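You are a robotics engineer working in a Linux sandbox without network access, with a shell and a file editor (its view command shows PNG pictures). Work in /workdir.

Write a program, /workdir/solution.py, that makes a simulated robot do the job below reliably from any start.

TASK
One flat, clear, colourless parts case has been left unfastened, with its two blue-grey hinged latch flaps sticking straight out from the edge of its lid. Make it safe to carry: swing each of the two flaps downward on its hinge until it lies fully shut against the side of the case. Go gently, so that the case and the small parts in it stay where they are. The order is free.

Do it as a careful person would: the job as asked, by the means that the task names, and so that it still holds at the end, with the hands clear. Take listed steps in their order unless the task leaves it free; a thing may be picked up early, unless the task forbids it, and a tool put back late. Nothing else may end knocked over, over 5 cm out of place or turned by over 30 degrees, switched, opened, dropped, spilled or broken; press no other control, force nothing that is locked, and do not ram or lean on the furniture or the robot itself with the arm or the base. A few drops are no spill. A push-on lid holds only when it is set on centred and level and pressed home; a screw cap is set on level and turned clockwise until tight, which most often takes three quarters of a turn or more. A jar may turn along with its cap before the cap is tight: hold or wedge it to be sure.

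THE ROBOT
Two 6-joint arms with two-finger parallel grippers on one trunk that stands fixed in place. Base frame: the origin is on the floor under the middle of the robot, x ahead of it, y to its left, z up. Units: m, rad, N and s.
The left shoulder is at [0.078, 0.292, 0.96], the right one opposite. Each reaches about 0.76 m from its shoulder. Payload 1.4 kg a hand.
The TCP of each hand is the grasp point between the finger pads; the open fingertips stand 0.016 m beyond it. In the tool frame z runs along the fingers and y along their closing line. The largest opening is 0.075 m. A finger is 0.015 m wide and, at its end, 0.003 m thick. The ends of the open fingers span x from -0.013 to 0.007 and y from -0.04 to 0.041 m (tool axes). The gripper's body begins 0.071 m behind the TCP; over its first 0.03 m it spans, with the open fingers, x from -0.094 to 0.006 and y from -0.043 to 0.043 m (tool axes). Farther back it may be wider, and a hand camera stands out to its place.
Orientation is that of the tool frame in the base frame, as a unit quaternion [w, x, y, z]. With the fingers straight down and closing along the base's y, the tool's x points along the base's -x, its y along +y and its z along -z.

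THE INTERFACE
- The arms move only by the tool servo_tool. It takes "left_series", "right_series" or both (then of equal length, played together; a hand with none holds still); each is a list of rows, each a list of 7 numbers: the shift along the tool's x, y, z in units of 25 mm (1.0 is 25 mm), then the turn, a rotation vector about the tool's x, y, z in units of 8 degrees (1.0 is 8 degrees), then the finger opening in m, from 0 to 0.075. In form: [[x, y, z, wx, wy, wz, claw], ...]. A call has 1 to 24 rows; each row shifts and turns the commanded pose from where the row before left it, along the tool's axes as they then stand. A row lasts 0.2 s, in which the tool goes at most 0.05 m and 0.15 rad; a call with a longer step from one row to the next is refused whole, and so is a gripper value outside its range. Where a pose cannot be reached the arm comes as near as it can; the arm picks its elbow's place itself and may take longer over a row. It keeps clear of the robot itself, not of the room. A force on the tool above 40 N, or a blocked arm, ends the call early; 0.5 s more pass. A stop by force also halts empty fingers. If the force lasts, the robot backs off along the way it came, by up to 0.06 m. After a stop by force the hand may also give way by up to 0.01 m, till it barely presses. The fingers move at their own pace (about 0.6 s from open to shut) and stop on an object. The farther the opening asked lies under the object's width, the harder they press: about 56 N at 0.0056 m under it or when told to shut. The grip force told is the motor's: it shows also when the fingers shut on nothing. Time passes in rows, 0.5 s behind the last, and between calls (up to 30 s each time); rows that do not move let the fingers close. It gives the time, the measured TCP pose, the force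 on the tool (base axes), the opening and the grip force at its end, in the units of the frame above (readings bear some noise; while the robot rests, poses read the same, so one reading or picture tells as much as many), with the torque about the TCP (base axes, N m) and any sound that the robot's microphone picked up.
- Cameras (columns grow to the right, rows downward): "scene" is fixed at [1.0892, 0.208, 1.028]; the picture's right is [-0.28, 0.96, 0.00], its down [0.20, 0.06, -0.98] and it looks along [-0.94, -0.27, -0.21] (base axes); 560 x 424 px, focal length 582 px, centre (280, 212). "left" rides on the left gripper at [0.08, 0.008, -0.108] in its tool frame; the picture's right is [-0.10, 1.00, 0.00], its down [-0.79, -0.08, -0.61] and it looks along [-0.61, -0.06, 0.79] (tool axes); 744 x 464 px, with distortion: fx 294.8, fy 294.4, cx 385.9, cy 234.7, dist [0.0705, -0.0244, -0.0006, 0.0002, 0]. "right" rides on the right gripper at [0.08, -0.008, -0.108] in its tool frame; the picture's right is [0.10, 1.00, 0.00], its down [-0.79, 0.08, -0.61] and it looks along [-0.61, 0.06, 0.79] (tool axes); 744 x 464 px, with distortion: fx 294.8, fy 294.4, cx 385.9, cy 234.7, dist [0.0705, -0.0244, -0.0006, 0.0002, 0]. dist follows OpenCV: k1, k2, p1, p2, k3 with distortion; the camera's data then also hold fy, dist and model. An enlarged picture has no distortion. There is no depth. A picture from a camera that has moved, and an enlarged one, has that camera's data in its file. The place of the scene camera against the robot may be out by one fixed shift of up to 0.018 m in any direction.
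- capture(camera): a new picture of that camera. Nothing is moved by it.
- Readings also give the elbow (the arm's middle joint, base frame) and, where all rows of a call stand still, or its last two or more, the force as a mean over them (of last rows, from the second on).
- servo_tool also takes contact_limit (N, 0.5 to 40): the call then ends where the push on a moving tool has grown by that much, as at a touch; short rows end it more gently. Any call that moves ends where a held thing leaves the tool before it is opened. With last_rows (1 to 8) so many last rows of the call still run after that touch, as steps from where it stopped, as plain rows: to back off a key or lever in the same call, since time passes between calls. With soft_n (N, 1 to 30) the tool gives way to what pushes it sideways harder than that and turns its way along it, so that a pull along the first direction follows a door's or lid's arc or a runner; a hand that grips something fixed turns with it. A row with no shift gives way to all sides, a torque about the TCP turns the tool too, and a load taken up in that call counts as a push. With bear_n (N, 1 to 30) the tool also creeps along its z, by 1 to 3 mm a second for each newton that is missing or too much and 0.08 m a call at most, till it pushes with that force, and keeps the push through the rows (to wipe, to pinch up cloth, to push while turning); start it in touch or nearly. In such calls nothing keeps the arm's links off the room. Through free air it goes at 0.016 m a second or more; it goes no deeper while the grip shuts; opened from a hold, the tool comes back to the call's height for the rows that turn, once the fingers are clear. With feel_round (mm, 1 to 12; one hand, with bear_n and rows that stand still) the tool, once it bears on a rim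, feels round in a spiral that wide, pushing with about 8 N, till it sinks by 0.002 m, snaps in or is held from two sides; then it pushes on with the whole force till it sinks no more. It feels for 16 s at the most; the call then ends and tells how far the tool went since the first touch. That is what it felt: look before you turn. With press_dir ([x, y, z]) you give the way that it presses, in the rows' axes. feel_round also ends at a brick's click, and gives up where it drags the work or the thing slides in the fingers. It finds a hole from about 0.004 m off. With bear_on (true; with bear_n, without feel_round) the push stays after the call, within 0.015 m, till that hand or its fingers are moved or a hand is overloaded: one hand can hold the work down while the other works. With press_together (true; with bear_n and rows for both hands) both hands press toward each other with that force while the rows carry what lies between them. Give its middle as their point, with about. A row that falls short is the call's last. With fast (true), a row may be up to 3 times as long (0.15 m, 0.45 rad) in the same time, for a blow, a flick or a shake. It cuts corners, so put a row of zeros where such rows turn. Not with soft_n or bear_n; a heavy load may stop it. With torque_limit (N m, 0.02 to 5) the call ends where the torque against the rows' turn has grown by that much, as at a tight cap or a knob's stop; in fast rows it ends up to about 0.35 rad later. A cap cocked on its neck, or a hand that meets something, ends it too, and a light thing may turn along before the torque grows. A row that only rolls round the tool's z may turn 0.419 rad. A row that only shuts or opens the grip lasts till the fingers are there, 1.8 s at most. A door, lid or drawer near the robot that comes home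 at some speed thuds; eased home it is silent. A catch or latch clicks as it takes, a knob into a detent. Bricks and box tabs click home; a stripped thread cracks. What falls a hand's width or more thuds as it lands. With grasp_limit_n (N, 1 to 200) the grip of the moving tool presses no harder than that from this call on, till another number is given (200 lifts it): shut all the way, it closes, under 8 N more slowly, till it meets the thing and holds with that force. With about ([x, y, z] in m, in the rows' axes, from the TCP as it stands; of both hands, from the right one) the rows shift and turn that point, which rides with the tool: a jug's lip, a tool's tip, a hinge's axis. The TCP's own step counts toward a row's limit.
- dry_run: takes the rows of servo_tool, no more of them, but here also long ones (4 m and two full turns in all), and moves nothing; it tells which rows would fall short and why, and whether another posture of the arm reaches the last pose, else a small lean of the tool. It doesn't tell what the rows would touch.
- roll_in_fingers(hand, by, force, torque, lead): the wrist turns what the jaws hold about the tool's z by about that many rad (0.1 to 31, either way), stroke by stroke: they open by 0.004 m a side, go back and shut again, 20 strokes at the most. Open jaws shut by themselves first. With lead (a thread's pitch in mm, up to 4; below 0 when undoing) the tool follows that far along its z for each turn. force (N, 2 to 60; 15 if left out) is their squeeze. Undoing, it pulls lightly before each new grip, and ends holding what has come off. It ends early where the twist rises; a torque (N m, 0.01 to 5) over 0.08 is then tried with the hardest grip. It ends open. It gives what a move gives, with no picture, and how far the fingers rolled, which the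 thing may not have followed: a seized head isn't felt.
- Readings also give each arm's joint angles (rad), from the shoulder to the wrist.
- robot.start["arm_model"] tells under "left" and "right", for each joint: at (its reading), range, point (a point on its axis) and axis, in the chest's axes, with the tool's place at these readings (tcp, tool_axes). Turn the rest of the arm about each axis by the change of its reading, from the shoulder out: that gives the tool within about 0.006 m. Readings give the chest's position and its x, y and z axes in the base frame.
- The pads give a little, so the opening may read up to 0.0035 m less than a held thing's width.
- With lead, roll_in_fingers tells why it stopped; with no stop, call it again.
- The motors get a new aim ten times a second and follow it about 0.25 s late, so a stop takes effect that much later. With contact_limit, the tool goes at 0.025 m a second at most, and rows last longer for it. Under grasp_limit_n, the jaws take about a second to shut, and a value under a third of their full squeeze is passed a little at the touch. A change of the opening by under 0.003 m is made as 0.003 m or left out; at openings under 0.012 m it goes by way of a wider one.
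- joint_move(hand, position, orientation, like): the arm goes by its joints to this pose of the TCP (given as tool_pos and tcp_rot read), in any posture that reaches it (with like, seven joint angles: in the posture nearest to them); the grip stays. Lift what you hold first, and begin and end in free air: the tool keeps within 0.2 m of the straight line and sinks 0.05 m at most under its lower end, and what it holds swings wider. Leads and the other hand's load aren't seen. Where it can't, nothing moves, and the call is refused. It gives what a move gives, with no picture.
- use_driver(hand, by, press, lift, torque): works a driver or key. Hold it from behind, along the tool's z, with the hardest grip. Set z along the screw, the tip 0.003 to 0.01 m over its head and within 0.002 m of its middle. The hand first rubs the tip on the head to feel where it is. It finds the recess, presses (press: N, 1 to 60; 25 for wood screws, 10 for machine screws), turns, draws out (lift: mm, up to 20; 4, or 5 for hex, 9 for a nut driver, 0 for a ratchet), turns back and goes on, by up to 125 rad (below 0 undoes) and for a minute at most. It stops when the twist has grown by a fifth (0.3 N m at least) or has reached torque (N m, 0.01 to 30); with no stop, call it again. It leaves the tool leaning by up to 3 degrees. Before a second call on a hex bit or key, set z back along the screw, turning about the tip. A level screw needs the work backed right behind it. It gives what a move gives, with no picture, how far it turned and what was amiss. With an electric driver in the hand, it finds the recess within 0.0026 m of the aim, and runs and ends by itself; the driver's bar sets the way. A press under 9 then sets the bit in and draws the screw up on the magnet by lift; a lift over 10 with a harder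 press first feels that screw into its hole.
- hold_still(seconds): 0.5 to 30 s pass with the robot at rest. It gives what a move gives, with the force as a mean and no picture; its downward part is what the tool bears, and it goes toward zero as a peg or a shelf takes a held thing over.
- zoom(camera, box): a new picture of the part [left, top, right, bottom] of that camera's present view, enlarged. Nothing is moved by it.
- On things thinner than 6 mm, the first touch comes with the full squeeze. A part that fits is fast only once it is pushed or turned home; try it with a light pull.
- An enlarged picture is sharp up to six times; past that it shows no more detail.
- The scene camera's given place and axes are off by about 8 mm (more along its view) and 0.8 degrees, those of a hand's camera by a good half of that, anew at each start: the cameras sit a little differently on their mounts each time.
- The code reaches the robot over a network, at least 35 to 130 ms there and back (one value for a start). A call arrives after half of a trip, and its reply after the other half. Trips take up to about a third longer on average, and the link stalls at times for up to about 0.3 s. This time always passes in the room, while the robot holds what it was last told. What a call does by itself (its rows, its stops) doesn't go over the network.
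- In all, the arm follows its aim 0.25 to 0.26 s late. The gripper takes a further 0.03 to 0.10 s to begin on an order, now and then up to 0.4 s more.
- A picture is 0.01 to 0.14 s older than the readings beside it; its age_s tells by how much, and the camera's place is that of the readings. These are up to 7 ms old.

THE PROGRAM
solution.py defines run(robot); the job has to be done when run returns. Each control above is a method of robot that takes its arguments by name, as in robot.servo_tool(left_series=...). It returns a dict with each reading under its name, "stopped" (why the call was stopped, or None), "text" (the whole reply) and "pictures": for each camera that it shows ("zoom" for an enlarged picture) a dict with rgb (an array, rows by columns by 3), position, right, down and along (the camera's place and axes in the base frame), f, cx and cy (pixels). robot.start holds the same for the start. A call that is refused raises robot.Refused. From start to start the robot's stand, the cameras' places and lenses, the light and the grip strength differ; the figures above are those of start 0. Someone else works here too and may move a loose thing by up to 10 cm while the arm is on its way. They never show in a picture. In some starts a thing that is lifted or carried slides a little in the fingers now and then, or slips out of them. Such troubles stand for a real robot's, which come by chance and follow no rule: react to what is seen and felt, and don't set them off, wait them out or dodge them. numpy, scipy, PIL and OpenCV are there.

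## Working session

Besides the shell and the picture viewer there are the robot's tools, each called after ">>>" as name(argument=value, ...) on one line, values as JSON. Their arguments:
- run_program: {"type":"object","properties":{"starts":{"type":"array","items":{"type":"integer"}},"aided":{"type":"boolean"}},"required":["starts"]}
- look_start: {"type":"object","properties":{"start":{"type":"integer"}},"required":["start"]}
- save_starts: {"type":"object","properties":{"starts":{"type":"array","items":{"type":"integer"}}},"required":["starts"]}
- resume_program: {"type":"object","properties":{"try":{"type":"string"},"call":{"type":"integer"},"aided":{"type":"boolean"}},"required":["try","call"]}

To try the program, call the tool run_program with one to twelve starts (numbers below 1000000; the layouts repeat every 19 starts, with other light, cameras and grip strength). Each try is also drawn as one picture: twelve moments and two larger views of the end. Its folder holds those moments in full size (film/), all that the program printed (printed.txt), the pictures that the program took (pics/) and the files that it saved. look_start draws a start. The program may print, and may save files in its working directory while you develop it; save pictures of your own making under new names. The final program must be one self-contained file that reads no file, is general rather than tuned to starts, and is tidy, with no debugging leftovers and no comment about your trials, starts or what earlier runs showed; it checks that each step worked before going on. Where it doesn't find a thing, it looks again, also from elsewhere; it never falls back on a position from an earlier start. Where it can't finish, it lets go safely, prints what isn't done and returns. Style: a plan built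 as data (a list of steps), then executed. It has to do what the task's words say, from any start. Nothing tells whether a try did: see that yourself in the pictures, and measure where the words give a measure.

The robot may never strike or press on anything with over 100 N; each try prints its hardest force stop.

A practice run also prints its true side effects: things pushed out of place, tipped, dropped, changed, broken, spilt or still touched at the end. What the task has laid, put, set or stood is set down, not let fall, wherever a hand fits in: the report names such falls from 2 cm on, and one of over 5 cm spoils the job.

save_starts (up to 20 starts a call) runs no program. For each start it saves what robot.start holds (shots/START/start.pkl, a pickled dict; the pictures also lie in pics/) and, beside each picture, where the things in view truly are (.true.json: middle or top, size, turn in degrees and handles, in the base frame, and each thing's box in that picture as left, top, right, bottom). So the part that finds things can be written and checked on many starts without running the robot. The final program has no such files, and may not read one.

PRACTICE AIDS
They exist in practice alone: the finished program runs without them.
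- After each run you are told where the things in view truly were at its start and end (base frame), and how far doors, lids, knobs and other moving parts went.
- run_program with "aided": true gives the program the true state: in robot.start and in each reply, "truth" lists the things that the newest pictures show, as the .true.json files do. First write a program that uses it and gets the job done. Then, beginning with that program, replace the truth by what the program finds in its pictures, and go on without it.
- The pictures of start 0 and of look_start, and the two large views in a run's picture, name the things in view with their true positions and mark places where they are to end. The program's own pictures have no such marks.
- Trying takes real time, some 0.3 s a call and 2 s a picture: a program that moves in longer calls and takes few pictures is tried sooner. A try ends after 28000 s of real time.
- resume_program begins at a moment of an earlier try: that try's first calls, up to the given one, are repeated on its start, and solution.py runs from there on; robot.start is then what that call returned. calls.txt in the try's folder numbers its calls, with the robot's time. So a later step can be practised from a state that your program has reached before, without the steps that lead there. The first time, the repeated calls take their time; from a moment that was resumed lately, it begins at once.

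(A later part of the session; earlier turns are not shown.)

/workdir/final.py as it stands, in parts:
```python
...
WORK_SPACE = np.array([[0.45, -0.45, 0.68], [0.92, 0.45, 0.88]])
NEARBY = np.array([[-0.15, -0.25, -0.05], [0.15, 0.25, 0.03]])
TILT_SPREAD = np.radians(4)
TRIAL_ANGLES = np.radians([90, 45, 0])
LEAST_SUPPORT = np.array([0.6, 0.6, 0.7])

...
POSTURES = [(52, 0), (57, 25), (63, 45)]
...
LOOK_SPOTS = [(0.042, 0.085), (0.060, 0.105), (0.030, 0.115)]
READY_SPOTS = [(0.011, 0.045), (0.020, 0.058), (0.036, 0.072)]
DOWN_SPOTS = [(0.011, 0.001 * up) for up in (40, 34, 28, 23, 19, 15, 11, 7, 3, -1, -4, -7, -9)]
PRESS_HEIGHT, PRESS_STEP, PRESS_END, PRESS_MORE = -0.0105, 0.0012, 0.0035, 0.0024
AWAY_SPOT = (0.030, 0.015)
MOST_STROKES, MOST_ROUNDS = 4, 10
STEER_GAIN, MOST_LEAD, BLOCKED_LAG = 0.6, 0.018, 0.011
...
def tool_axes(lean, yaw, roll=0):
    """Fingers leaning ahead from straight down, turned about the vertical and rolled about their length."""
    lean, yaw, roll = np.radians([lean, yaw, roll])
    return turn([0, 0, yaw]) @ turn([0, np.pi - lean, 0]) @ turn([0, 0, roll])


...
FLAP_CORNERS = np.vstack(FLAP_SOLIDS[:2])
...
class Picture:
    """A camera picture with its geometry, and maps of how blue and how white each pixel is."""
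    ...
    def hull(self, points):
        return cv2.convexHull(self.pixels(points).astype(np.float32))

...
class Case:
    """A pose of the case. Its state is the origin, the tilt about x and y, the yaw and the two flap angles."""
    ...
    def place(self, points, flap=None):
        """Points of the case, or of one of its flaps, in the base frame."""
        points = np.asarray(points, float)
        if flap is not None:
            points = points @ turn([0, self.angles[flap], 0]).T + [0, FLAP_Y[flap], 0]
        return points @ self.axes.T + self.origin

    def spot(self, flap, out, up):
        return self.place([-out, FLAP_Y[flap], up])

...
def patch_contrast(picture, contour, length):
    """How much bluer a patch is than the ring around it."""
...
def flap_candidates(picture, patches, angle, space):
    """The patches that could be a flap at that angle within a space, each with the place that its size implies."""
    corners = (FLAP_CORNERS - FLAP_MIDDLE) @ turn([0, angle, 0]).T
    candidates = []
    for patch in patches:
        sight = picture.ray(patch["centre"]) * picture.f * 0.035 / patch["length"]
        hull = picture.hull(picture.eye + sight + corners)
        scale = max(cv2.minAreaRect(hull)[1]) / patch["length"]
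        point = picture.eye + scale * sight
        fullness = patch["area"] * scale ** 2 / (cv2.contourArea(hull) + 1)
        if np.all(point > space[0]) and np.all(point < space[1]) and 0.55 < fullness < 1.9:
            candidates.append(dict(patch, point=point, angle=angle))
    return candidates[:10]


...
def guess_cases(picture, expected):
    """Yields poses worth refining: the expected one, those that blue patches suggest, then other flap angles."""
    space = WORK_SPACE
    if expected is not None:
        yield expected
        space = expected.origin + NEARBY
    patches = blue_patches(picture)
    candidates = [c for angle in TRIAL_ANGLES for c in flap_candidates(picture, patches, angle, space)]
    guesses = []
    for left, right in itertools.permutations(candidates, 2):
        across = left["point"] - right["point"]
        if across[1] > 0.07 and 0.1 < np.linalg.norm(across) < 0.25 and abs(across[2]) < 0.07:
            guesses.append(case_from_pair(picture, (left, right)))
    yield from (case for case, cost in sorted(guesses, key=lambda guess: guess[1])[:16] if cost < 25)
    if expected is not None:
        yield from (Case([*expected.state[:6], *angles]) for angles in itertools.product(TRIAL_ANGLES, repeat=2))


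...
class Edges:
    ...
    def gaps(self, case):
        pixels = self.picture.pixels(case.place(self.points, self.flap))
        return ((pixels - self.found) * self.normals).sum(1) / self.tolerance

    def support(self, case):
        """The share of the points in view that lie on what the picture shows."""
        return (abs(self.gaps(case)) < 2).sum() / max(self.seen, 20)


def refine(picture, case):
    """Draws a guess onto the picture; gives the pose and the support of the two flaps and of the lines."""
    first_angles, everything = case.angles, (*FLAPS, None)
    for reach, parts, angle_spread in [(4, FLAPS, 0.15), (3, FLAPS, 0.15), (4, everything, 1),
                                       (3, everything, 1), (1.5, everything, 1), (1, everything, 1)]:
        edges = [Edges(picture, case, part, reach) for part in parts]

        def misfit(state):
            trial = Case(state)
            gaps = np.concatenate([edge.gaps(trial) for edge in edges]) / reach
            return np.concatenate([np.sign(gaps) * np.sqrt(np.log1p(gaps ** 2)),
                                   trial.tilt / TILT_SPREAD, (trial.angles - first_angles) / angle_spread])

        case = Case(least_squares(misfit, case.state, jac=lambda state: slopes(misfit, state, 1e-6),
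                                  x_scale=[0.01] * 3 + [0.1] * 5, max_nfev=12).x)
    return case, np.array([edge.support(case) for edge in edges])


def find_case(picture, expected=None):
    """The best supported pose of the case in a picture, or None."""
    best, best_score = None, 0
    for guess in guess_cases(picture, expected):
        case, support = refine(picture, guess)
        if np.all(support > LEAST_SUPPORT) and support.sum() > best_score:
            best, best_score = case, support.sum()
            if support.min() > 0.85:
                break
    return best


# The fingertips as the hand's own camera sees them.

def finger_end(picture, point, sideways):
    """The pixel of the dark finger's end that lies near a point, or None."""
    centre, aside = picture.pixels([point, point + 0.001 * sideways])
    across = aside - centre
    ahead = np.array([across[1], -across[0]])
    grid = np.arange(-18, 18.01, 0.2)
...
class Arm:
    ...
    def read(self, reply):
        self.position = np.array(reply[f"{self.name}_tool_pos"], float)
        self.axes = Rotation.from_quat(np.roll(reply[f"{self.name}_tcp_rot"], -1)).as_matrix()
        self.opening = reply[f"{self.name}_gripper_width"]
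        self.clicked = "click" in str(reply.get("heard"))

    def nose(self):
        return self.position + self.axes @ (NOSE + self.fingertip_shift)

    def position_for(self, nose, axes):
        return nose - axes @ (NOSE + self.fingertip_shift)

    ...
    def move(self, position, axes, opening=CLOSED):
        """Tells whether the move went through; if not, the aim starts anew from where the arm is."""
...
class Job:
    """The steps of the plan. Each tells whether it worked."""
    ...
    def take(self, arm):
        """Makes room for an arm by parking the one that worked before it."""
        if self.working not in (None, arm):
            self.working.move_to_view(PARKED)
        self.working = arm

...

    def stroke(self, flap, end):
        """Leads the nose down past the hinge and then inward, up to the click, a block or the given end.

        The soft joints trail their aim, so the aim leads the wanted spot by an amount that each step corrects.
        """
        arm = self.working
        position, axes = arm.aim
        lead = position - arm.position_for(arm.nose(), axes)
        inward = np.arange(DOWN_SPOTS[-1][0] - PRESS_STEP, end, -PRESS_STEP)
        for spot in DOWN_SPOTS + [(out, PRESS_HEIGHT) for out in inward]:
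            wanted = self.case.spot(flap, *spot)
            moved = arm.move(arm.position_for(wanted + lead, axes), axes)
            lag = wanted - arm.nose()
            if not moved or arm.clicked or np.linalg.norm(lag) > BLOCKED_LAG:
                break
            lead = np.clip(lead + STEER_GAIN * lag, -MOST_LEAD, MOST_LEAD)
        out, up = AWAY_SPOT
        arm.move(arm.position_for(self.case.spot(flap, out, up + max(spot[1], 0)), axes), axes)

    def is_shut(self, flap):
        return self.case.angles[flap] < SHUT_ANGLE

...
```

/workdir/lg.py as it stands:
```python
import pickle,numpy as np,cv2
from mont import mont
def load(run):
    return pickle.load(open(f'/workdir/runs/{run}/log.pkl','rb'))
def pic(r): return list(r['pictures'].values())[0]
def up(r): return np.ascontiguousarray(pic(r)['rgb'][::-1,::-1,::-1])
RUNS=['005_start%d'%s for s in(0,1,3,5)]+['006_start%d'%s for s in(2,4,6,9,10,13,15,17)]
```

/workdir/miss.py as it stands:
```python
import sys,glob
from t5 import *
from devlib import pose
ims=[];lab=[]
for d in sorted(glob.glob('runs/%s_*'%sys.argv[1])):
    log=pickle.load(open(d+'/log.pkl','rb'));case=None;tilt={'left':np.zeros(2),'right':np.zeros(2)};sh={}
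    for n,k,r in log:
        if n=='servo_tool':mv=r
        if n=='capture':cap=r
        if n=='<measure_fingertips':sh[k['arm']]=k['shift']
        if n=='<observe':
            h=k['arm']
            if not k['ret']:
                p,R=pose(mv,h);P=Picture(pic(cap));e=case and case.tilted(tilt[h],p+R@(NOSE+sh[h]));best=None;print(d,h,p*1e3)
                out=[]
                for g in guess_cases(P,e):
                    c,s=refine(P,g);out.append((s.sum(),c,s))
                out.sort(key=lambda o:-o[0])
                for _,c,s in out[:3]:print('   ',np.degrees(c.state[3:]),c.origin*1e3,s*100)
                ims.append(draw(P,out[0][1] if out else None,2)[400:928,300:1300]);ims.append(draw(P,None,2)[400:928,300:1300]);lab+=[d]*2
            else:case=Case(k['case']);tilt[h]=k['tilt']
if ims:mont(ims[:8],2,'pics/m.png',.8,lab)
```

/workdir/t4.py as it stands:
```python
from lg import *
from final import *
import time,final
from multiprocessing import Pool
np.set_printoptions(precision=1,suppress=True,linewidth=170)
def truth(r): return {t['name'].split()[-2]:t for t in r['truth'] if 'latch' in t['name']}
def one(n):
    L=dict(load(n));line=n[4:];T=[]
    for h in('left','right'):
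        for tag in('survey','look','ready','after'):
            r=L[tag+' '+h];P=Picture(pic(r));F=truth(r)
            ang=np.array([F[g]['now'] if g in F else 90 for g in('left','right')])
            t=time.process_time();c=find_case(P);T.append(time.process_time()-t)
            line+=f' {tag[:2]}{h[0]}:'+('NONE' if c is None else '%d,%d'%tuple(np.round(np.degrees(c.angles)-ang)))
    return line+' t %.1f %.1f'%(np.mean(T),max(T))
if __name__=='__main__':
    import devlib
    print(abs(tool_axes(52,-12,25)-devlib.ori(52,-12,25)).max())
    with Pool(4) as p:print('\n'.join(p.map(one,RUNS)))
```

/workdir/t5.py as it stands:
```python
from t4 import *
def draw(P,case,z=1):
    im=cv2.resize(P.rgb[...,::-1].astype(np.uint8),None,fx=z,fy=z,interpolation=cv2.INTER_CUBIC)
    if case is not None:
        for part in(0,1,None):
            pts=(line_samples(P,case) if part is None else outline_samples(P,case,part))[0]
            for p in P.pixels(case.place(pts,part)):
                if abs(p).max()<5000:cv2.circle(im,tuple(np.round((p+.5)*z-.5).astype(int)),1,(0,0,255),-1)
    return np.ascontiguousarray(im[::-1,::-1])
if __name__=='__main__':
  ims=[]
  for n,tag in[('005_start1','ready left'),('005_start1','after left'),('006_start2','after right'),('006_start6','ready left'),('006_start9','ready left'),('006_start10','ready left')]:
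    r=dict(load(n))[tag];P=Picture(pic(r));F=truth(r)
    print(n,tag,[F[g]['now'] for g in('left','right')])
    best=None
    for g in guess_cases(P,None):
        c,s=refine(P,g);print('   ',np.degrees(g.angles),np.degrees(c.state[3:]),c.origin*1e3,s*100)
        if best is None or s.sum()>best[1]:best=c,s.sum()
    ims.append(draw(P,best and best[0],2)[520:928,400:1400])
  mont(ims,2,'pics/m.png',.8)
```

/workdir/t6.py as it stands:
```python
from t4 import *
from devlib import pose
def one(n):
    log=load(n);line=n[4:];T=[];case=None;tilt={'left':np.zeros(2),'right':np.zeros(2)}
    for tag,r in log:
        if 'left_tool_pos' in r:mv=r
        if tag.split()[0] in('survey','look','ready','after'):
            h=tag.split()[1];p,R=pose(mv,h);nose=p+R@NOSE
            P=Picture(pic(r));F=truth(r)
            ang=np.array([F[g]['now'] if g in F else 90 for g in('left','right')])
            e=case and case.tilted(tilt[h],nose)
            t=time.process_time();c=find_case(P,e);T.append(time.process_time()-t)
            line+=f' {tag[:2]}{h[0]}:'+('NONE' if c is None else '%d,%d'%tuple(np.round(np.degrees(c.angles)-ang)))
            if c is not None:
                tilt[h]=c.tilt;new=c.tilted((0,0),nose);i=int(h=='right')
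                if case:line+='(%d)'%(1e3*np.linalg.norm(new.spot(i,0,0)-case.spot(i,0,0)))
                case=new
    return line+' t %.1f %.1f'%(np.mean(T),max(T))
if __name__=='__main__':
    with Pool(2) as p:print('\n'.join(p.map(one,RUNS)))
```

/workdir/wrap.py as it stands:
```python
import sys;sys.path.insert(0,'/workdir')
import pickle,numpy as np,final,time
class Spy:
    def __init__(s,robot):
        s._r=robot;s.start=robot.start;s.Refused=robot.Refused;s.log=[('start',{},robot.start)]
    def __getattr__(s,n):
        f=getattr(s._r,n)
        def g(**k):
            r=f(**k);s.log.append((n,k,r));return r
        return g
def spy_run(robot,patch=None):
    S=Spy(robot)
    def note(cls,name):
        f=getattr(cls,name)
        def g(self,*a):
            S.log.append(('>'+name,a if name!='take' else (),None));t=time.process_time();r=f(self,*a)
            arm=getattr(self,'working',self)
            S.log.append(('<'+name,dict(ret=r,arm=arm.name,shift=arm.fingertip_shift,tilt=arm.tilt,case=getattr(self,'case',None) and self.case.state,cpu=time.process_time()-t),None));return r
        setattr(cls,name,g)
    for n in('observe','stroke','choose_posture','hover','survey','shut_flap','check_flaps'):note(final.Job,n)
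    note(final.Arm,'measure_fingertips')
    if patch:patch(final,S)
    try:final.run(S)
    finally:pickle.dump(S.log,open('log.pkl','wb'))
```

View /workdir/pics/m.png

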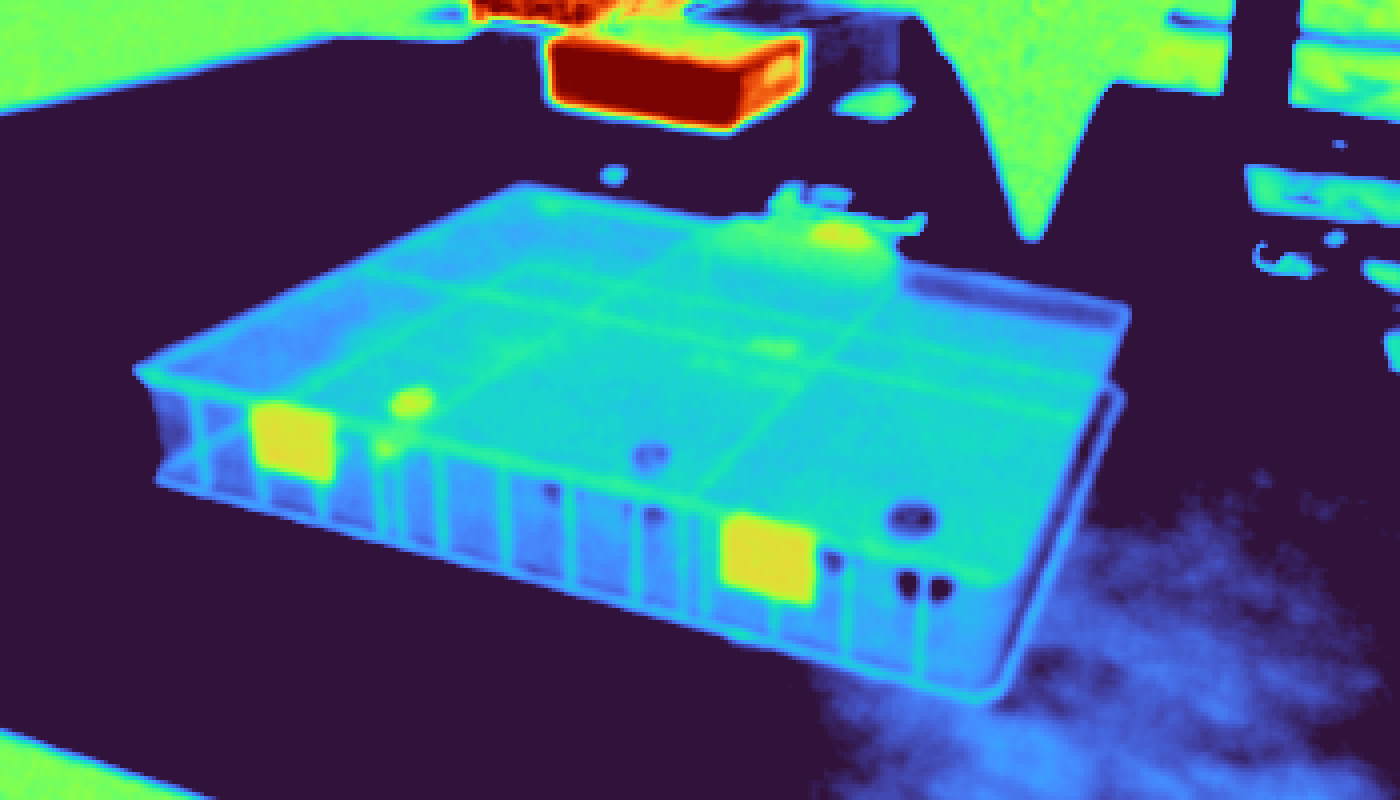

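```bash
cd /workdir && python3 - <<'EOF'
s=open('final.py').read()
s=s.replace('''        if np.all(point > space[0]) and np.all(point < space[1]) and 0.55 < fullness < 1.9:
''','''        places = picture.eye + np.outer([0.85, 1, 1.15], scale * sight)
        if np.all((places > space[0]) & (places < space[1]), axis=1).any() and 0.55 < fullness < 1.9:
''').replace('''        point = picture.eye + scale * sight
''','').replace("dict(patch, point=point, angle=angle)","dict(patch, point=places[1], angle=angle)")
s=s.replace("[[-0.15, -0.25, -0.05], [0.15, 0.25, 0.03]]","[[-0.15, -0.25, -0.045], [0.15, 0.25, 0.025]]")
s=s.replace("if across[1] > 0.07 and 0.1 < np.linalg.norm(across) < 0.25 and abs(across[2]) < 0.07:","if across[1] > 0.07 and 0.1 < np.linalg.norm(across) < 0.27 and abs(across[2]) < 0.08:")
open('final.py','w').write(s)
EOF
OMP_NUM_THREADS=1 python3 miss.py 008
cat > t8.py <<'EOF'
from t4 import *
import glob
def contrast(P,c):
    out=[]
    for f in FLAPS:
        h=P.hull(c.place(FLAP_CORNERS,f));L=max(cv2.minAreaRect(h)[1])
        h=np.clip(np.round(h),0,P.size-1).astype(np.int32);out.append(patch_contrast(P,h,L))
    return out
def one(n):
    res=[]
    for tag,r in load(n):
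        if tag.split()[0] in('survey','look','ready','after'):
            P=Picture(pic(r));F=truth(r)
            if len(F)<2:continue
            mid=(np.array(F['left']['pivot'])+F['right']['pivot'])/2
            G=list(guess_cases(P,Case([*mid,0,0,0,1.57,1.57])))
            fits=[refine(P,g) for g in G];b,sb=max(fits,key=lambda f:f[1].sum())
            if sb.min()<.7:print('none',n,tag,sb);continue
            rng=np.random.default_rng(0)
            for k in range(10):
                st=b.state+np.r_[rng.normal(0,[.008,.012,.005]),rng.normal(0,.02,3),0,0]
                if k>6:st[6+k%2]=rng.choice(TRIAL_ANGLES)
                fits.append(refine(P,Case(st)))
            for c,s in fits:
                d=max(np.linalg.norm(c.spot(f,0,0)-b.spot(f,0,0)) for f in FLAPS)*1e3;a=np.degrees(abs(c.angles-b.angles)).max()
                res.append((n,tag,c is b,d,a,*s,*contrast(P,c)))
    return res
if __name__=='__main__':
    with Pool(2) as p:R=sum(p.map(one,RUNS),[])
    pickle.dump(R,open('sep.pkl','wb'))
EOF
OMP_NUM_THREADS=1 OPENBLAS_NUM_THREADS=1 timeout 570 python3 t8.py; python3 - <<'EOF'
import pickle,numpy as np
np.set_printoptions(precision=2,suppress=True,linewidth=170)
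R=pickle.load(open('/workdir/sep.pkl','rb'));A=np.array([r[2:] for r in R],float)
b=A[A[:,0]>0];print(len(A),len(b),'best percentiles');print(np.percentile(b[:,3:],[0,2,10,50],axis=0))
ok=(A[:,3]>.6)&(A[:,4]>.6)&(A[:,5]>.7);bad=ok&((A[:,1]>2.5)|(A[:,2]>5))
print(ok.sum(),bad.sum())
for i in np.flatnonzero(bad)[np.argsort(-A[bad,3:6].min(1))][:40]:print(R[i][:2],A[i,1:])
EOF
```

```text
runs/008_start0 right [ 500.3 -129.4  972.4]
    [ 1.7466 -1.9125 -1.2136  0.8156 -1.5325] [650.6964  54.0709 807.2596] [100. 100. 100.]
    [ 1.735  -1.8857 -1.224   0.8732 -1.4422] [650.6775  54.0588 807.2943] [100. 100. 100.]
    [ 1.7333 -1.9029 -1.222   0.7909 -1.5566] [650.6466  54.044  807.3123] [100. 100. 100.]
none 006_start9 ready left [1.  0.6 0.3]
2592 95 best percentiles
[[0.94 0.82 0.98 0.12 0.13]
 [0.96 0.89 0.99 0.13 0.14]
 [0.98 0.98 0.99 0.15 0.15]
 [1.   1.   1.   0.22 0.18]]
990 217
('006_start13', 'after right') [ 0.62 15.72  1.    1.    1.    0.27  0.25]
('006_start15', 'survey right') [ 0.54 13.12  0.96  1.    1.    0.13  0.13]
('006_start15', 'survey right') [ 0.73 13.14  0.96  1.    1.    0.13  0.13]
('006_start9', 'after right') [ 0.61 17.08  0.98  0.94  1.    0.28  0.25]
('006_start10', 'survey right') [0.28 6.5  1.   0.94 1.   0.13 0.16]
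('005_start1', 'after left') [0.38 5.36 0.94 0.98 0.92 0.21 0.2 ]
('006_start10', 'survey right') [0.31 6.5  1.   0.92 1.   0.13 0.16]
('006_start10', 'survey right') [0.29 6.53 1.   0.92 1.   0.13 0.16]
('006_start10', 'survey right') [0.26 6.5  1.   0.92 1.   0.13 0.16]
('006_start10', 'survey right') [0.34 6.53 1.   0.9  1.   0.13 0.16]
('006_start10', 'survey right') [0.23 6.63 1.   0.9  1.   0.13 0.16]
('006_start13', 'survey right') [  3.46 122.74   0.96   0.87   1.     0.13   0.12]
('006_start15', 'survey right') [  3.73 124.6    0.98   0.85   0.97   0.12   0.1 ]
('006_start2', 'survey right') [  3.89 122.03   0.96   0.85   0.86   0.16   0.11]
('005_start3', 'after right') [0.47 7.81 0.83 1.   1.   0.27 0.27]
('005_start0', 'survey left') [  3.53 109.94   0.87   1.     0.82   0.11   0.19]
('005_start0', 'survey left') [  3.54 109.92   0.87   1.     0.82   0.11   0.19]
('006_start4', 'survey left') [  3.72 109.47   0.83   1.     0.82   0.1    0.18]
('006_start10', 'look right') [ 0.61 21.08  1.    0.81  1.    0.27  0.1 ]
('006_start10', 'look right') [ 0.6  21.09  1.    0.81  1.    0.27  0.1 ]
('005_start0', 'look left') [ 0.62 19.54  0.81  1.    1.    0.11  0.17]
('006_start10', 'look right') [ 0.61 21.14  1.    0.81  1.    0.27  0.1 ]
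('006_start4', 'survey left') [  3.72 109.41   0.83   1.     0.81   0.1    0.18]
('006_start9', 'survey right') [  3.97 108.83   1.     0.8    0.82   0.18   0.08]
('006_start10', 'look right') [ 0.61 21.12  1.    0.79  1.    0.27  0.1 ]
('005_start0', 'look left') [ 0.62 19.52  0.79  1.    1.    0.11  0.17]
('005_start0', 'look left') [ 0.64 19.5   0.79  1.    1.    0.11  0.17]
('006_start17', 'look right') [ 0.9  21.69  1.    0.79  1.    0.26  0.07]
('006_start10', 'look right') [ 0.6  21.27  1.    0.79  1.    0.27  0.1 ]
('006_start10', 'look right') [ 0.6  21.14  1.    0.79  1.    0.27  0.1 ]
('006_start13', 'look right') [ 0.77 23.2   1.    0.79  1.    0.26  0.09]
('006_start13', 'look right') [ 0.75 23.24  1.    0.79  1.    0.26  0.09]
('006_start15', 'look right') [ 0.78 24.15  1.    0.79  1.    0.26  0.1 ]
('006_start15', 'look right') [ 0.78 24.29  1.    0.79  1.    0.26  0.1 ]
('006_start17', 'look right') [ 0.88 21.71  1.    0.79  1.    0.26  0.07]
('006_start17', 'look right') [ 0.87 21.66  1.    0.79  1.    0.25  0.07]
('005_start0', 'survey left') [  3.67 108.85   0.87   1.     0.79   0.11   0.2 ]
('005_start5', 'survey right') [  4.15 108.16   1.     0.78   0.82   0.17   0.03]
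('006_start9', 'survey right') [  4.01 108.87   1.     0.78   0.81   0.18   0.08]
('005_start5', 'survey right') [  4.17 108.06   1.     0.78   0.82   0.17   0.03]
```

```bash
cd /workdir && python3 - <<'EOF'
s=open('final.py').read()
old=s[s.index('    def support(self, case):'):s.index('def refine(')]
s=s.replace(old,'''    def support(self, case):
        """From 0 to 1: how closely the points in view lie on what the picture shows."""
        return np.exp(-self.gaps(case) ** 2 / 8).sum() / max(self.seen, 20)


''')
old=s[s.index('def find_case('):s.index('# The fingertips as')]
s=s.replace(old,'''def find_case(picture, expected=None):
    """The pose of the case in a picture, or None.

    A flap looks much the same at two angles, so a promising fit is tried again from each trial angle.
    """
    for guess in guess_cases(picture, expected):
        best = refine(picture, guess)
        if best[1][-1] < LEAST_SUPPORT[-1]:
            continue
        for flap, angle in itertools.product(FLAPS, TRIAL_ANGLES):
            state = best[0].state.copy()
            state[6 + flap] = angle
            best = max(best, refine(picture, Case(state)), key=lambda fit: fit[1].sum())
        if np.all(best[1] > LEAST_SUPPORT):
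            return best[0]
    return None


''')
s=s.replace("LEAST_SUPPORT = np.array([0.6, 0.6, 0.7])","LEAST_SUPPORT = np.array([0.72, 0.72, 0.78])")
s=s.replace("DOWN_SPOTS = [(0.011,","DOWN_SPOTS = [(0.012,").replace("READY_SPOTS = [(0.011,","READY_SPOTS = [(0.012,")
open('final.py','w').write(s)
EOF
(OMP_NUM_THREADS=1 OPENBLAS_NUM_THREADS=1 timeout 570 python3 t8.py; python3 - <<'EOF'
import pickle,numpy as np
np.set_printoptions(precision=2,suppress=True,linewidth=170)
R=pickle.load(open('/workdir/sep.pkl','rb'));A=np.array([r[2:] for r in R],float)
b=A[A[:,0]>0];print(len(A),len(b),'best percentiles');print(np.percentile(b[:,3:],[0,2,10,50],axis=0))
ok=(A[:,3]>.6)&(A[:,4]>.6)&(A[:,5]>.6);bad=ok&((A[:,1]>2.5))&(A[:,2]<60)
print(ok.sum(),bad.sum())
for i in np.flatnonzero(bad)[np.argsort(-A[bad,3:6].min(1))][:12]:print(R[i][:2],A[i,1:])
bad=(A[:,1]>6);print('far off')
for i in np.flatnonzero(bad)[np.argsort(-A[bad,3:6].min(1))][:8]:print(R[i][:2],A[i,1:])
EOF
OMP_NUM_THREADS=1 OPENBLAS_NUM_THREADS=1 python3 t6.py)
```

```text
none 006_start9 ready left [0.9 0.6 0.3]
2592 95 best percentiles
[[0.91 0.82 0.98 0.12 0.13]
 [0.94 0.89 0.98 0.13 0.14]
 [0.96 0.94 0.98 0.15 0.15]
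 [0.97 0.98 0.99 0.22 0.18]]
1035 19
('006_start2', 'look right') [ 3.21 14.05  0.98  0.8   0.77  0.27  0.12]
('006_start13', 'after left') [ 2.91 50.97  0.78  0.91  0.76  0.26  0.16]
('006_start13', 'after left') [ 2.93 51.    0.78  0.91  0.76  0.26  0.16]
('005_start3', 'after left') [ 2.55 55.74  0.71  0.96  0.77  0.24  0.18]
('006_start2', 'look right') [ 4.48 40.03  0.98  0.71  0.75  0.27  0.08]
('006_start13', 'look right') [ 5.35 21.56  0.94  0.72  0.69  0.26  0.04]
('006_start13', 'look right') [ 5.33 21.49  0.94  0.72  0.69  0.26  0.04]
('006_start13', 'look right') [ 5.34 21.43  0.95  0.72  0.69  0.26  0.04]
('006_start2', 'look right') [ 3.32 42.07  0.67  0.77  0.7   0.22  0.12]
('006_start6', 'look right') [ 7.26 28.24  0.95  0.63  0.65  0.28 -0.02]
('006_start4', 'look right') [ 5.93 23.08  0.95  0.62  0.67  0.28  0.01]
('006_start2', 'look left') [ 6.4  24.94  0.62  0.92  0.67  0.01  0.19]
far off
('006_start2', 'look right') [ 7.07 97.8   0.96  0.75  0.69  0.27  0.1 ]
('006_start2', 'look right') [ 7.07 97.79  0.96  0.75  0.69  0.27  0.1 ]
('006_start2', 'look right') [ 7.06 97.81  0.96  0.75  0.69  0.27  0.1 ]
('006_start2', 'look right') [ 7.09 97.67  0.97  0.75  0.69  0.27  0.1 ]
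('005_start3', 'survey right') [ 10.05 148.79   0.68   0.97   0.71  -0.01   0.17]
('006_start4', 'survey right') [  7.26 111.34   0.67   0.72   0.94  -0.07   0.01]
('005_start3', 'survey right') [  9.02 141.92   0.64   0.76   0.68  -0.04   0.13]
('006_start6', 'look right') [ 7.26 28.24  0.95  0.63  0.65  0.28 -0.02]
start0 sul:0,0 sur:1,1(16) lol:1,1(11) rel:0,0(1) afl:-1,0(4) lor:0,1(15) rer:1,0(2) afr:1,-2(2) t 0.9 1.0
start1 sul:0,0 sur:0,0(13) lol:0,0(14) rel:0,-1(1) afl:-1,0(1) lor:1,1(18) rer:1,1(3) afr:1,-1(2) t 0.9 1.3
start3 sul:-1,-1 sur:0,-1(12) lol:0,0(17) rel:0,0(1) afl:-1,-1(2) lor:1,1(15) rer:1,1(0) afr:1,-1(3) t 0.8 0.9
start5 sul:0,0 sur:0,-1(13) lol:1,-1(15) rel:0,-1(2) afl:-1,-1(2) lor:0,1(17) rer:1,0(4) afr:0,-1(3) t 1.0 1.9
start2 sul:0,0 sur:0,0(12) lol:1,-1(18) rel:-1,-1(1) afl:-1,0(1) lor:1,1(13) rer:1,0(1) afr:1,0(9) t 0.8 1.2
start4 sul:1,0 sur:0,0(6) lol:1,0(5) rel:0,0(1) afl:-2,0(3) lor:1,1(3) rer:1,0(3) afr:0,-2(3) t 0.8 1.3
start6 sul:-1,-1 sur:-1,1(25) lol:1,0(18) rel:-1,-1(4) afl:-2,0(4) lor:0,1(19) rer:1,1(1) afr:0,-1(4) t 0.9 1.6
start9 sul:0,0 sur:1,0(20) lol:1,0(24) rel:NONE afl:1,-1(1) lor:0,1(21) rer:1,0(2) afr:0,-1(2) t 1.8 7.7
start10 sul:0,-1 sur:-2,-10(11) lol:0,-1(14) rel:0,0(4) afl:-2,0(4) lor:0,1(8) rer:1,0(0) afr:1,-1(3) t 0.8 1.1
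start13 sul:-1,-1 sur:-2,-1(28) lol:0,0(19) rel:-1,-1(4) afl:-1,-1(4) lor:0,2(24) rer:1,0(0) afr:0,-2(7) t 0.8 1.1
start15 sul:-1,-1 sur:1,-1(14) lol:1,0(13) rel:-1,-1(3) afl:-1,0(3) lor:2,-2(14) rer:1,0(1) afr:1,0(3) t 0.9 1.2
start17 sul:1,-1 sur:2,-1(13) lol:1,0(8) rel:0,0(1) afl:-1,-1(2) lor:0,2(7) rer:0,1(1) afr:1,-1(3) t 0.8 1.3
```

```bash
cd /workdir && sed -i 's/LEAST_SUPPORT = np.array(\[0.72, 0.72, 0.78\])/LEAST_SUPPORT = np.array([0.75, 0.75, 0.85])/' final.py && cat > solution.py <<'EOF'
import sys;sys.path.insert(0,'/workdir')
from wrap import spy_run
def patch(F,S):
    f=F.Job.shut_flap
    def g(self,flap):
        F.POSTURES[:]=[[(57,25)],[(63,45)]][(flap+int(S.start['left_tool_pos'][0]*1e4))%2]
        print(flap,F.POSTURES,end=' ')
        return f(self,flap)
    F.Job.shut_flap=g
def run(robot):
    spy_run(robot,patch)
EOF
```

```text
(no output)
```

>>> run_program(starts=[3,6,9,13], aided=true)

```text
start 3: the program ran to its end; ended at 75 s after 76 calls; force stops 0; side effects: none; picture: runs/009_start3/film.png
truly, at the start (base frame, m): upper clear parts case left latch middle [0.676, 0.08, 0.797], turned to 90.0 degrees (shut 0.0, open 90.0); upper clear parts case right latch middle [0.676, -0.08, 0.797], turned to 90.0 degrees (shut 0.0, open 90.0); wheel hex middle [0.725, 0.116, 0.756], turned -105.0 degrees; wheel hex middle [0.723, 0.084, 0.756], turned -113.0 degrees; wheel hex middle [0.725, 0.017, 0.756], turned -96.0 degrees; wheel hex middle [0.749, 0.099, 0.756], turned -104.0 degrees; wheel hex middle [0.723, -0.015, 0.756], turned -80.0 degrees; wheel hex middle [0.749, 0.0, 0.756], turned -98.0 degrees; brass pinion middle [0.725, -0.082, 0.757], turned -71.0 degrees; upper clear parts case lid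 middle [0.78, 0.0, 0.794], turned to -0.0 degrees (shut 0.0, open 115.0)
truly, at the end (base frame, m): upper clear parts case left latch middle [0.683, 0.08, 0.783], turned to 0.0 degrees (shut 0.0, open 90.0); upper clear parts case right latch middle [0.683, -0.08, 0.783], turned to 0.1 degrees (shut 0.0, open 90.0); wheel hex middle [0.725, 0.116, 0.756], turned -105.0 degrees; brass pinion middle [0.723, -0.114, 0.757], turned -98.0 degrees; wheel hex middle [0.723, 0.084, 0.756], turned -113.0 degrees; brass pinion middle [0.725, -0.082, 0.757], turned -71.0 degrees; wheel hex middle [0.749, 0.099, 0.756], turned -104.0 degrees; brass pinion middle [0.749, -0.099, 0.757], turned -97.0 degrees; wheel hex middle [0.725, 0.017, 0.756], turned -96.0 degrees; wheel hex middle [0.723, -0.015, 0.756], turned -80.0 degrees
truly, parts that move: upper clear parts case left latch turns from 0 (shut) to 90 (open) degrees: 90 at the start, 0 to 90 on the way, 0 at the end; upper clear parts case right latch turns from 0 (shut) to 90 (open) degrees: 90 at the start, 0.1 to 90 on the way, 0.1 at the end; upper clear parts case lid turns from 0 (shut) to 115 (open) degrees: -0 at the start, -0 to -0 on the way, -0 at the end; servo spline turns from -60 (shut) to 60 (open) degrees: -0 at the start, -0 to -0 on the way, -0 at the end
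0 [(63, 45)] 1 [(57, 25)]

start 6: the program ran to its end; ended at 64 s after 68 calls; force stops 0; side effects: none; picture: runs/009_start6/film.png
truly, at the start (base frame, m): upper clear parts case left latch middle [0.676, 0.03, 0.797], turned to 90.0 degrees (shut 0.0, open 90.0); upper clear parts case right latch middle [0.676, -0.131, 0.797], turned to 90.0 degrees (shut 0.0, open 90.0); wheel hex middle [0.725, 0.066, 0.756], turned -105.0 degrees; wheel hex middle [0.723, 0.034, 0.756], turned -113.0 degrees
truly, at the end (base frame, m): upper clear parts case left latch middle [0.683, 0.03, 0.783], turned to 0.0 degrees (shut 0.0, open 90.0); upper clear parts case right latch middle [0.683, -0.131, 0.783], turned to 0.1 degrees (shut 0.0, open 90.0); brass pinion middle [0.723, -0.165, 0.757], turned -98.0 degrees; brass pinion middle [0.725, -0.133, 0.757], turned -71.0 degrees; brass pinion middle [0.749, -0.15, 0.757], turned -97.0 degrees; wheel hex middle [0.723, -0.065, 0.756], turned -80.0 degrees; wheel hex middle [0.725, 0.066, 0.756], turned -105.0 degrees; wheel hex middle [0.725, -0.033, 0.756], turned -96.0 degrees; wheel hex middle [0.723, 0.034, 0.756], turned -113.0 degrees; wheel hex middle [0.749, -0.05, 0.756], turned -98.0 degrees; wheel hex middle [0.749, 0.049, 0.756], turned -104.0 degrees; upper clear parts case lid middle [0.78, -0.05, 0.794], turned to -0.0 degrees (shut 0.0, open 115.0)
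truly, parts that move: upper clear parts case left latch turns from 0 (shut) to 90 (open) degrees: 90 at the start, 0 to 90 on the way, 0 at the end; upper clear parts case right latch turns from 0 (shut) to 90 (open) degrees: 90 at the start, 0.1 to 90 on the way, 0.1 at the end; upper clear parts case lid turns from 0 (shut) to 115 (open) degrees: -0 at the start, -0 to -0 on the way, -0 at the end
0 [(63, 45)] 1 [(57, 25)]

start 9: the program ran to its end; ended at 64 s after 68 calls; force stops 0; side effects: none; picture: runs/009_start9/film.png
truly, at the start (base frame, m): upper clear parts case left latch middle [0.626, 0.08, 0.797], turned to 90.0 degrees (shut 0.0, open 90.0); upper clear parts case right latch middle [0.626, -0.081, 0.797], turned to 90.0 degrees (shut 0.0, open 90.0); wheel hex middle [0.675, 0.116, 0.756], turned -105.0 degrees; wheel hex middle [0.673, 0.084, 0.756], turned -113.0 degrees; wheel hex middle [0.699, 0.099, 0.756], turned -104.0 degrees; wheel hex middle [0.675, 0.017, 0.756], turned -96.0 degrees; wheel hex middle [0.673, -0.015, 0.756], turned -80.0 degrees; wheel hex middle [0.699, 0.0, 0.756], turned -98.0 degrees; upper clear parts case lid middle [0.73, 0.0, 0.794], turned to -0.0 degrees (shut 0.0, open 115.0); brass pinion middle [0.673, -0.115, 0.757], turned -98.0 degrees; brass pinion middle [0.675, -0.083, 0.757], turned -71.0 degrees; upper clear parts case middle [0.728, 0.0, 0.77], turned -90.0 degrees
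truly, at the end (base frame, m): upper clear parts case left latch middle [0.633, 0.08, 0.783], turned to -0.0 degrees (shut 0.0, open 90.0); upper clear parts case right latch middle [0.633, -0.081, 0.783], turned to 0.1 degrees (shut 0.0, open 90.0); wheel hex middle [0.675, 0.116, 0.756], turned -105.0 degrees; brass pinion middle [0.673, -0.115, 0.757], turned -98.0 degrees; wheel hex middle [0.673, 0.084, 0.756], turned -113.0 degrees; brass pinion middle [0.675, -0.083, 0.757], turned -71.0 degrees; wheel hex middle [0.699, 0.099, 0.756], turned -104.0 degrees; brass pinion middle [0.699, -0.1, 0.757], turned -97.0 degrees; wheel hex middle [0.675, 0.017, 0.756], turned -96.0 degrees; wheel hex middle [0.673, -0.015, 0.756], turned -80.0 degrees; wheel hex middle [0.699, 0.0, 0.756], turned -98.0 degrees; upper clear parts case lid middle [0.73, 0.0, 0.794], turned to -0.0 degrees (shut 0.0, open 115.0); cream spur gear middle [0.772, 0.099, 0.757], turned -90.0 degrees; cream spur gear middle [0.772, -0.1, 0.757], turned -90.0 degrees; upper clear parts case middle [0.728, 0.0, 0.77], turned -90.0 degrees
truly, parts that move: upper clear parts case left latch turns from 0 (shut) to 90 (open) degrees: 90 at the start, -0 to 90 on the way, -0 at the end; upper clear parts case right latch turns from 0 (shut) to 90 (open) degrees: 90 at the start, 0.1 to 90 on the way, 0.1 at the end; upper clear parts case lid turns from 0 (shut) to 115 (open) degrees: -0 at the start, -0 to -0 on the way, -0 at the end; servo spline turns from -60 (shut) to 60 (open) degrees: -0 at the start, -0 to -0 on the way, -0 at the end
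0 [(63, 45)] 1 [(57, 25)]

start 13: the program ran to its end; ended at 68 s after 68 calls; force stops 0; side effects: none; picture: runs/009_start13/film.png
truly, at the start (base frame, m): upper clear parts case left latch middle [0.676, 0.03, 0.797], turned to 90.0 degrees (shut 0.0, open 90.0); upper clear parts case right latch middle [0.676, -0.131, 0.797], turned to 90.0 degrees (shut 0.0, open 90.0); brass pinion middle [0.723, -0.165, 0.757], turned -98.0 degrees; brass pinion middle [0.725, -0.133, 0.757], turned -71.0 degrees; wheel hex middle [0.723, -0.065, 0.756], turned -80.0 degrees; brass pinion middle [0.749, -0.15, 0.757], turned -97.0 degrees; wheel hex middle [0.725, -0.033, 0.756], turned -96.0 degrees; wheel hex middle [0.749, -0.05, 0.756], turned -98.0 degrees; wheel hex middle [0.723, 0.034, 0.756], turned -113.0 degrees; upper clear parts case lid middle [0.78, -0.05, 0.794], turned to -0.0 degrees (shut 0.0, open 115.0); upper clear parts case middle [0.778, -0.05, 0.77], turned -90.0 degrees; wheel hex middle [0.725, 0.066, 0.756], turned -105.0 degrees
truly, at the end (base frame, m): upper clear parts case left latch middle [0.683, 0.03, 0.783], turned to 0.0 degrees (shut 0.0, open 90.0); upper clear parts case right latch middle [0.683, -0.131, 0.783], turned to 0.1 degrees (shut 0.0, open 90.0); brass pinion middle [0.723, -0.165, 0.757], turned -98.0 degrees; brass pinion middle [0.725, -0.133, 0.757], turned -71.0 degrees; brass pinion middle [0.749, -0.15, 0.757], turned -97.0 degrees; wheel hex middle [0.723, -0.065, 0.756], turned -80.0 degrees; wheel hex middle [0.725, 0.066, 0.756], turned -105.0 degrees; wheel hex middle [0.723, 0.034, 0.756], turned -113.0 degrees; wheel hex middle [0.725, -0.033, 0.756], turned -96.0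 degrees; wheel hex middle [0.749, 0.049, 0.756], turned -104.0 degrees; wheel hex middle [0.749, -0.05, 0.756], turned -98.0 degrees; upper clear parts case lid middle [0.78, -0.05, 0.794], turned to -0.0 degrees (shut 0.0, open 115.0)
truly, parts that move: upper clear parts case left latch turns from 0 (shut) to 90 (open) degrees: 90 at the start, 0 to 90 on the way, 0 at the end; upper clear parts case right latch turns from 0 (shut) to 90 (open) degrees: 90 at the start, 0.1 to 90 on the way, 0.1 at the end; upper clear parts case lid turns from 0 (shut) to 115 (open) degrees: -0 at the start, -0 to -0 on the way, -0 at the end
0 [(57, 25)] 1 [(63, 45)]
```

```bash
cd /workdir && python3 rep.py 009 v
```

```text
009_start3 l2[ 8.6  0.7 -5.8] r2[ 4.4 -1.6 -0.2] o90,89 Pl(63, 45) o90,90 Pl(63, 45) MISS o89,89 [l n1 end 12.9,59.1 y-1 None out@hinge 0.0..0.0] Pl(63, 45) o90,90 Pl(63, 45) o90,90 [l n14 end 10.2,-10.5 y-1 click out@hinge 10.0..13.4] Pl(63, 45) o-1,90 Pr(57, 25) o1,90 Pr(57, 25) o1,91 [r n15 end 9.4,-10.8 y2 click out@hinge 9.8..13.1] Pr(57, 25) o2,0 o1,-1  0 [(63, 45)] 1 [(57, 25)]
    13,59 32,41
    13,37 11,34 10,32 9,26 10,20 11,15:89 10,14:80 10,10:58 11,4:36 13,-2:32 15,-10:26 15,-11:24 12,-9:18 10,-11:0 29,8:0
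    12,39 11,35 10,29 9,25 7,25 10,17:88 10,15:81 10,9:58 12,2:40 13,-2:34 15,-10:28 14,-10:25 13,-10:24 11,-10:14 9,-11:0 30,10:0
009_start6 l2[  2.1  -2.3 -10.2] r2[ 4.6 -1.8 -1.9] o90,90 Pl(63, 45) o91,90 Pl(63, 45) o90,90 [l n15 end 10.0,-9.4 y-1 click out@hinge 9.9..11.9] Pl(63, 45) o-1,89 Pr(57, 25) o1,91 Pr(57, 25) o1,91 [r n16 end 8.4,-10.7 y0 click out@hinge 10.4..11.7] Pr(57, 25) o1,-1 o0,-1  0 [(63, 45)] 1 [(57, 25)]
    11,41 11,34 11,29 10,28 10,23 10,18 11,13:82 11,10:65 11,5:43 12,-1:29 13,-9:21 13,-9:21 13,-13:20 12,-12:15 10,-9:0 29,7:0
    12,39 11,34 9,34 9,27 11,21 11,16:86 10,14:79 12,7:57 12,3:47 12,-1:36 12,-5:31 12,-6:29 12,-9:25 14,-15:21 12,-13:17 8,-11:0 28,9:0
009_start9 l2[-9.6 -1.5 -1.1] r2[ 0.1  3.1 -4.6] o90,89 Pl(63, 45) o91,90 Pl(63, 45) o90,89 [l n15 end 8.8,-8.6 y-1 click out@hinge 9.8..11.9] Pl(63, 45) o-2,90 Pr(57, 25) o1,91 Pr(57, 25) o1,91 [r n16 end 8.1,-10.2 y1 click out@hinge 10.7..12.7] Pr(57, 25) o1,-1 o0,-1  0 [(63, 45)] 1 [(57, 25)]
    13,39 13,35 12,29 12,21 12,20 12,15:82 11,14:79 10,11:63 10,5:31 10,2:20 12,-6:19 13,-9:19 14,-13:19 12,-11:13 9,-9:0 29,10:0
    12,39 11,34 9,33 9,27 10,20 11,16:88 11,14:78 11,7:54 11,3:44 13,-3:36 14,-5:33 15,-11:29 14,-11:27 11,-12:17 10,-10:12 8,-10:0 29,10:0
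009_start13 l2[-1.   0.9 -3.6] r2[ 0.3 -3.6 -2.6] o89,88 Pl(57, 25) o90,89 Pl(57, 25) o90,90 [l n15 end 8.7,-9.8 y-1 click out@hinge 11.6..12.1] Pl(57, 25) o-1,90 Pr(63, 45) o1,91 Pr(63, 45) o1,91 [r n16 end 8.0,-9.5 y0 click out@hinge 9.5..11.2] Pr(63, 45) o1,-1 o-1,-2  0 [(57, 25)] 1 [(63, 45)]
    11,41 9,39 10,31 11,25 12,20 12,16:85 12,13:74 12,7:56 12,3:43 12,-2:33 13,-5:29 13,-9:26 14,-12:23 11,-12:9 9,-10:0 30,6:0
    12,39 12,35 12,29 11,25 11,19 11,15:85 10,14:78 10,10:60 10,7:43 10,1:29 12,-6:23 13,-10:23 14,-12:23 13,-13:19 10,-11:13 8,-9:0 29,9:0
```

```bash
cd /workdir && python3 - <<'EOF'
s=open('final.py').read()
old=s[s.index('DOWN_SPOTS = '):s.index('MOST_STROKES, MOST_ROUNDS')]
s=s.replace(old,'''AWAY_SPOT = (0.030, 0.020)
# Legs of the stroke as (out, above, step length). A last leg presses inward, and farther at each new stroke.
DOWN_LEGS = [(0.012, 0.040, 0.006), (0.012, 0.023, 0.006), (0.012, -0.009, 0.004), (0.011, -0.0105, 0.002)]
PRESS_END, PRESS_MORE, PRESS_STEP = 0.004, 0.002, 0.0012
TOUCH_HEIGHT = 0.018
''')
old=s[s.index('    def stroke(self'):s.index('    def is_shut')]
s=s.replace(old,'''    def stroke_path(self, flap, end):
        path = [self.working.nose()]
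        for out, up, step in [*DOWN_LEGS, (end, DOWN_LEGS[-1][1], PRESS_STEP)]:
            goal = self.case.spot(flap, out, up)
            steps = int(np.ceil(np.linalg.norm(goal - path[-1]) / step - 0.01))
            path += list(np.linspace(path[-1], goal, steps + 1)[1:])
        return path[1:]

    def stroke(self, flap, end):
        """Leads the nose down past the hinge and then inward, up to the click, a block or the given end.

        The soft joints trail their aim, so the aim leads the path by an amount that each step corrects.
        """
        arm = self.working
        position, axes = arm.aim
        lead = position - arm.position_for(arm.nose(), axes)
        for wanted in self.stroke_path(flap, end):
            moved = arm.move(arm.position_for(wanted + lead, axes), axes)
            lag = wanted - arm.nose()
            blocked = wanted[2] < self.case.origin[2] + TOUCH_HEIGHT and np.linalg.norm(lag) > BLOCKED_LAG
            if arm.clicked or blocked or not moved:
                break
            lead = np.clip(lead + STEER_GAIN * lag, -MOST_LEAD, MOST_LEAD)
        away = self.case.spot(flap, *AWAY_SPOT)
        away[2] = max(away[2], arm.nose()[2] + AWAY_SPOT[1])
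        arm.move(arm.position_for(away, axes), axes)

''')
open('final.py','w').write(s)
EOF
cat > solution.py <<'EOF'
import sys;sys.path.insert(0,'/workdir')
from wrap import spy_run
import numpy as np,os
def patch(F,S):
    n=int(os.getcwd().split('start')[-1]) if 'start' in os.getcwd() and os.getcwd().split('start')[-1].isdigit() else int(S.start['left_tool_pos'][0]*1e4)
    v=n%4;print('variant',v)
    f=F.Job.shut_flap
    def g(self,flap):
        if flap==0 and not hasattr(self,'pushed'):
            self.pushed=True
            arm=self.arms[v%2];self.take(arm);s=arm.side;R=F.tool_axes(30,0)
            x,d=(0.025,0.055) if v<2 else (0.06,0.09)
            for p in([x,s*.19,.06],[x,s*.19,-.018],[x,s*(.14-d/2),-.018],[x,s*(.135-d),-.018],[x,s*(.16-d),-.015],[x,s*(.16-d),.08]):
                arm.move(arm.position_for(self.case.place(p),R),R)
        return f(self,flap)
    F.Job.shut_flap=g
def run(robot):
    spy_run(robot,patch)
EOF
```

```text
(no output)
```

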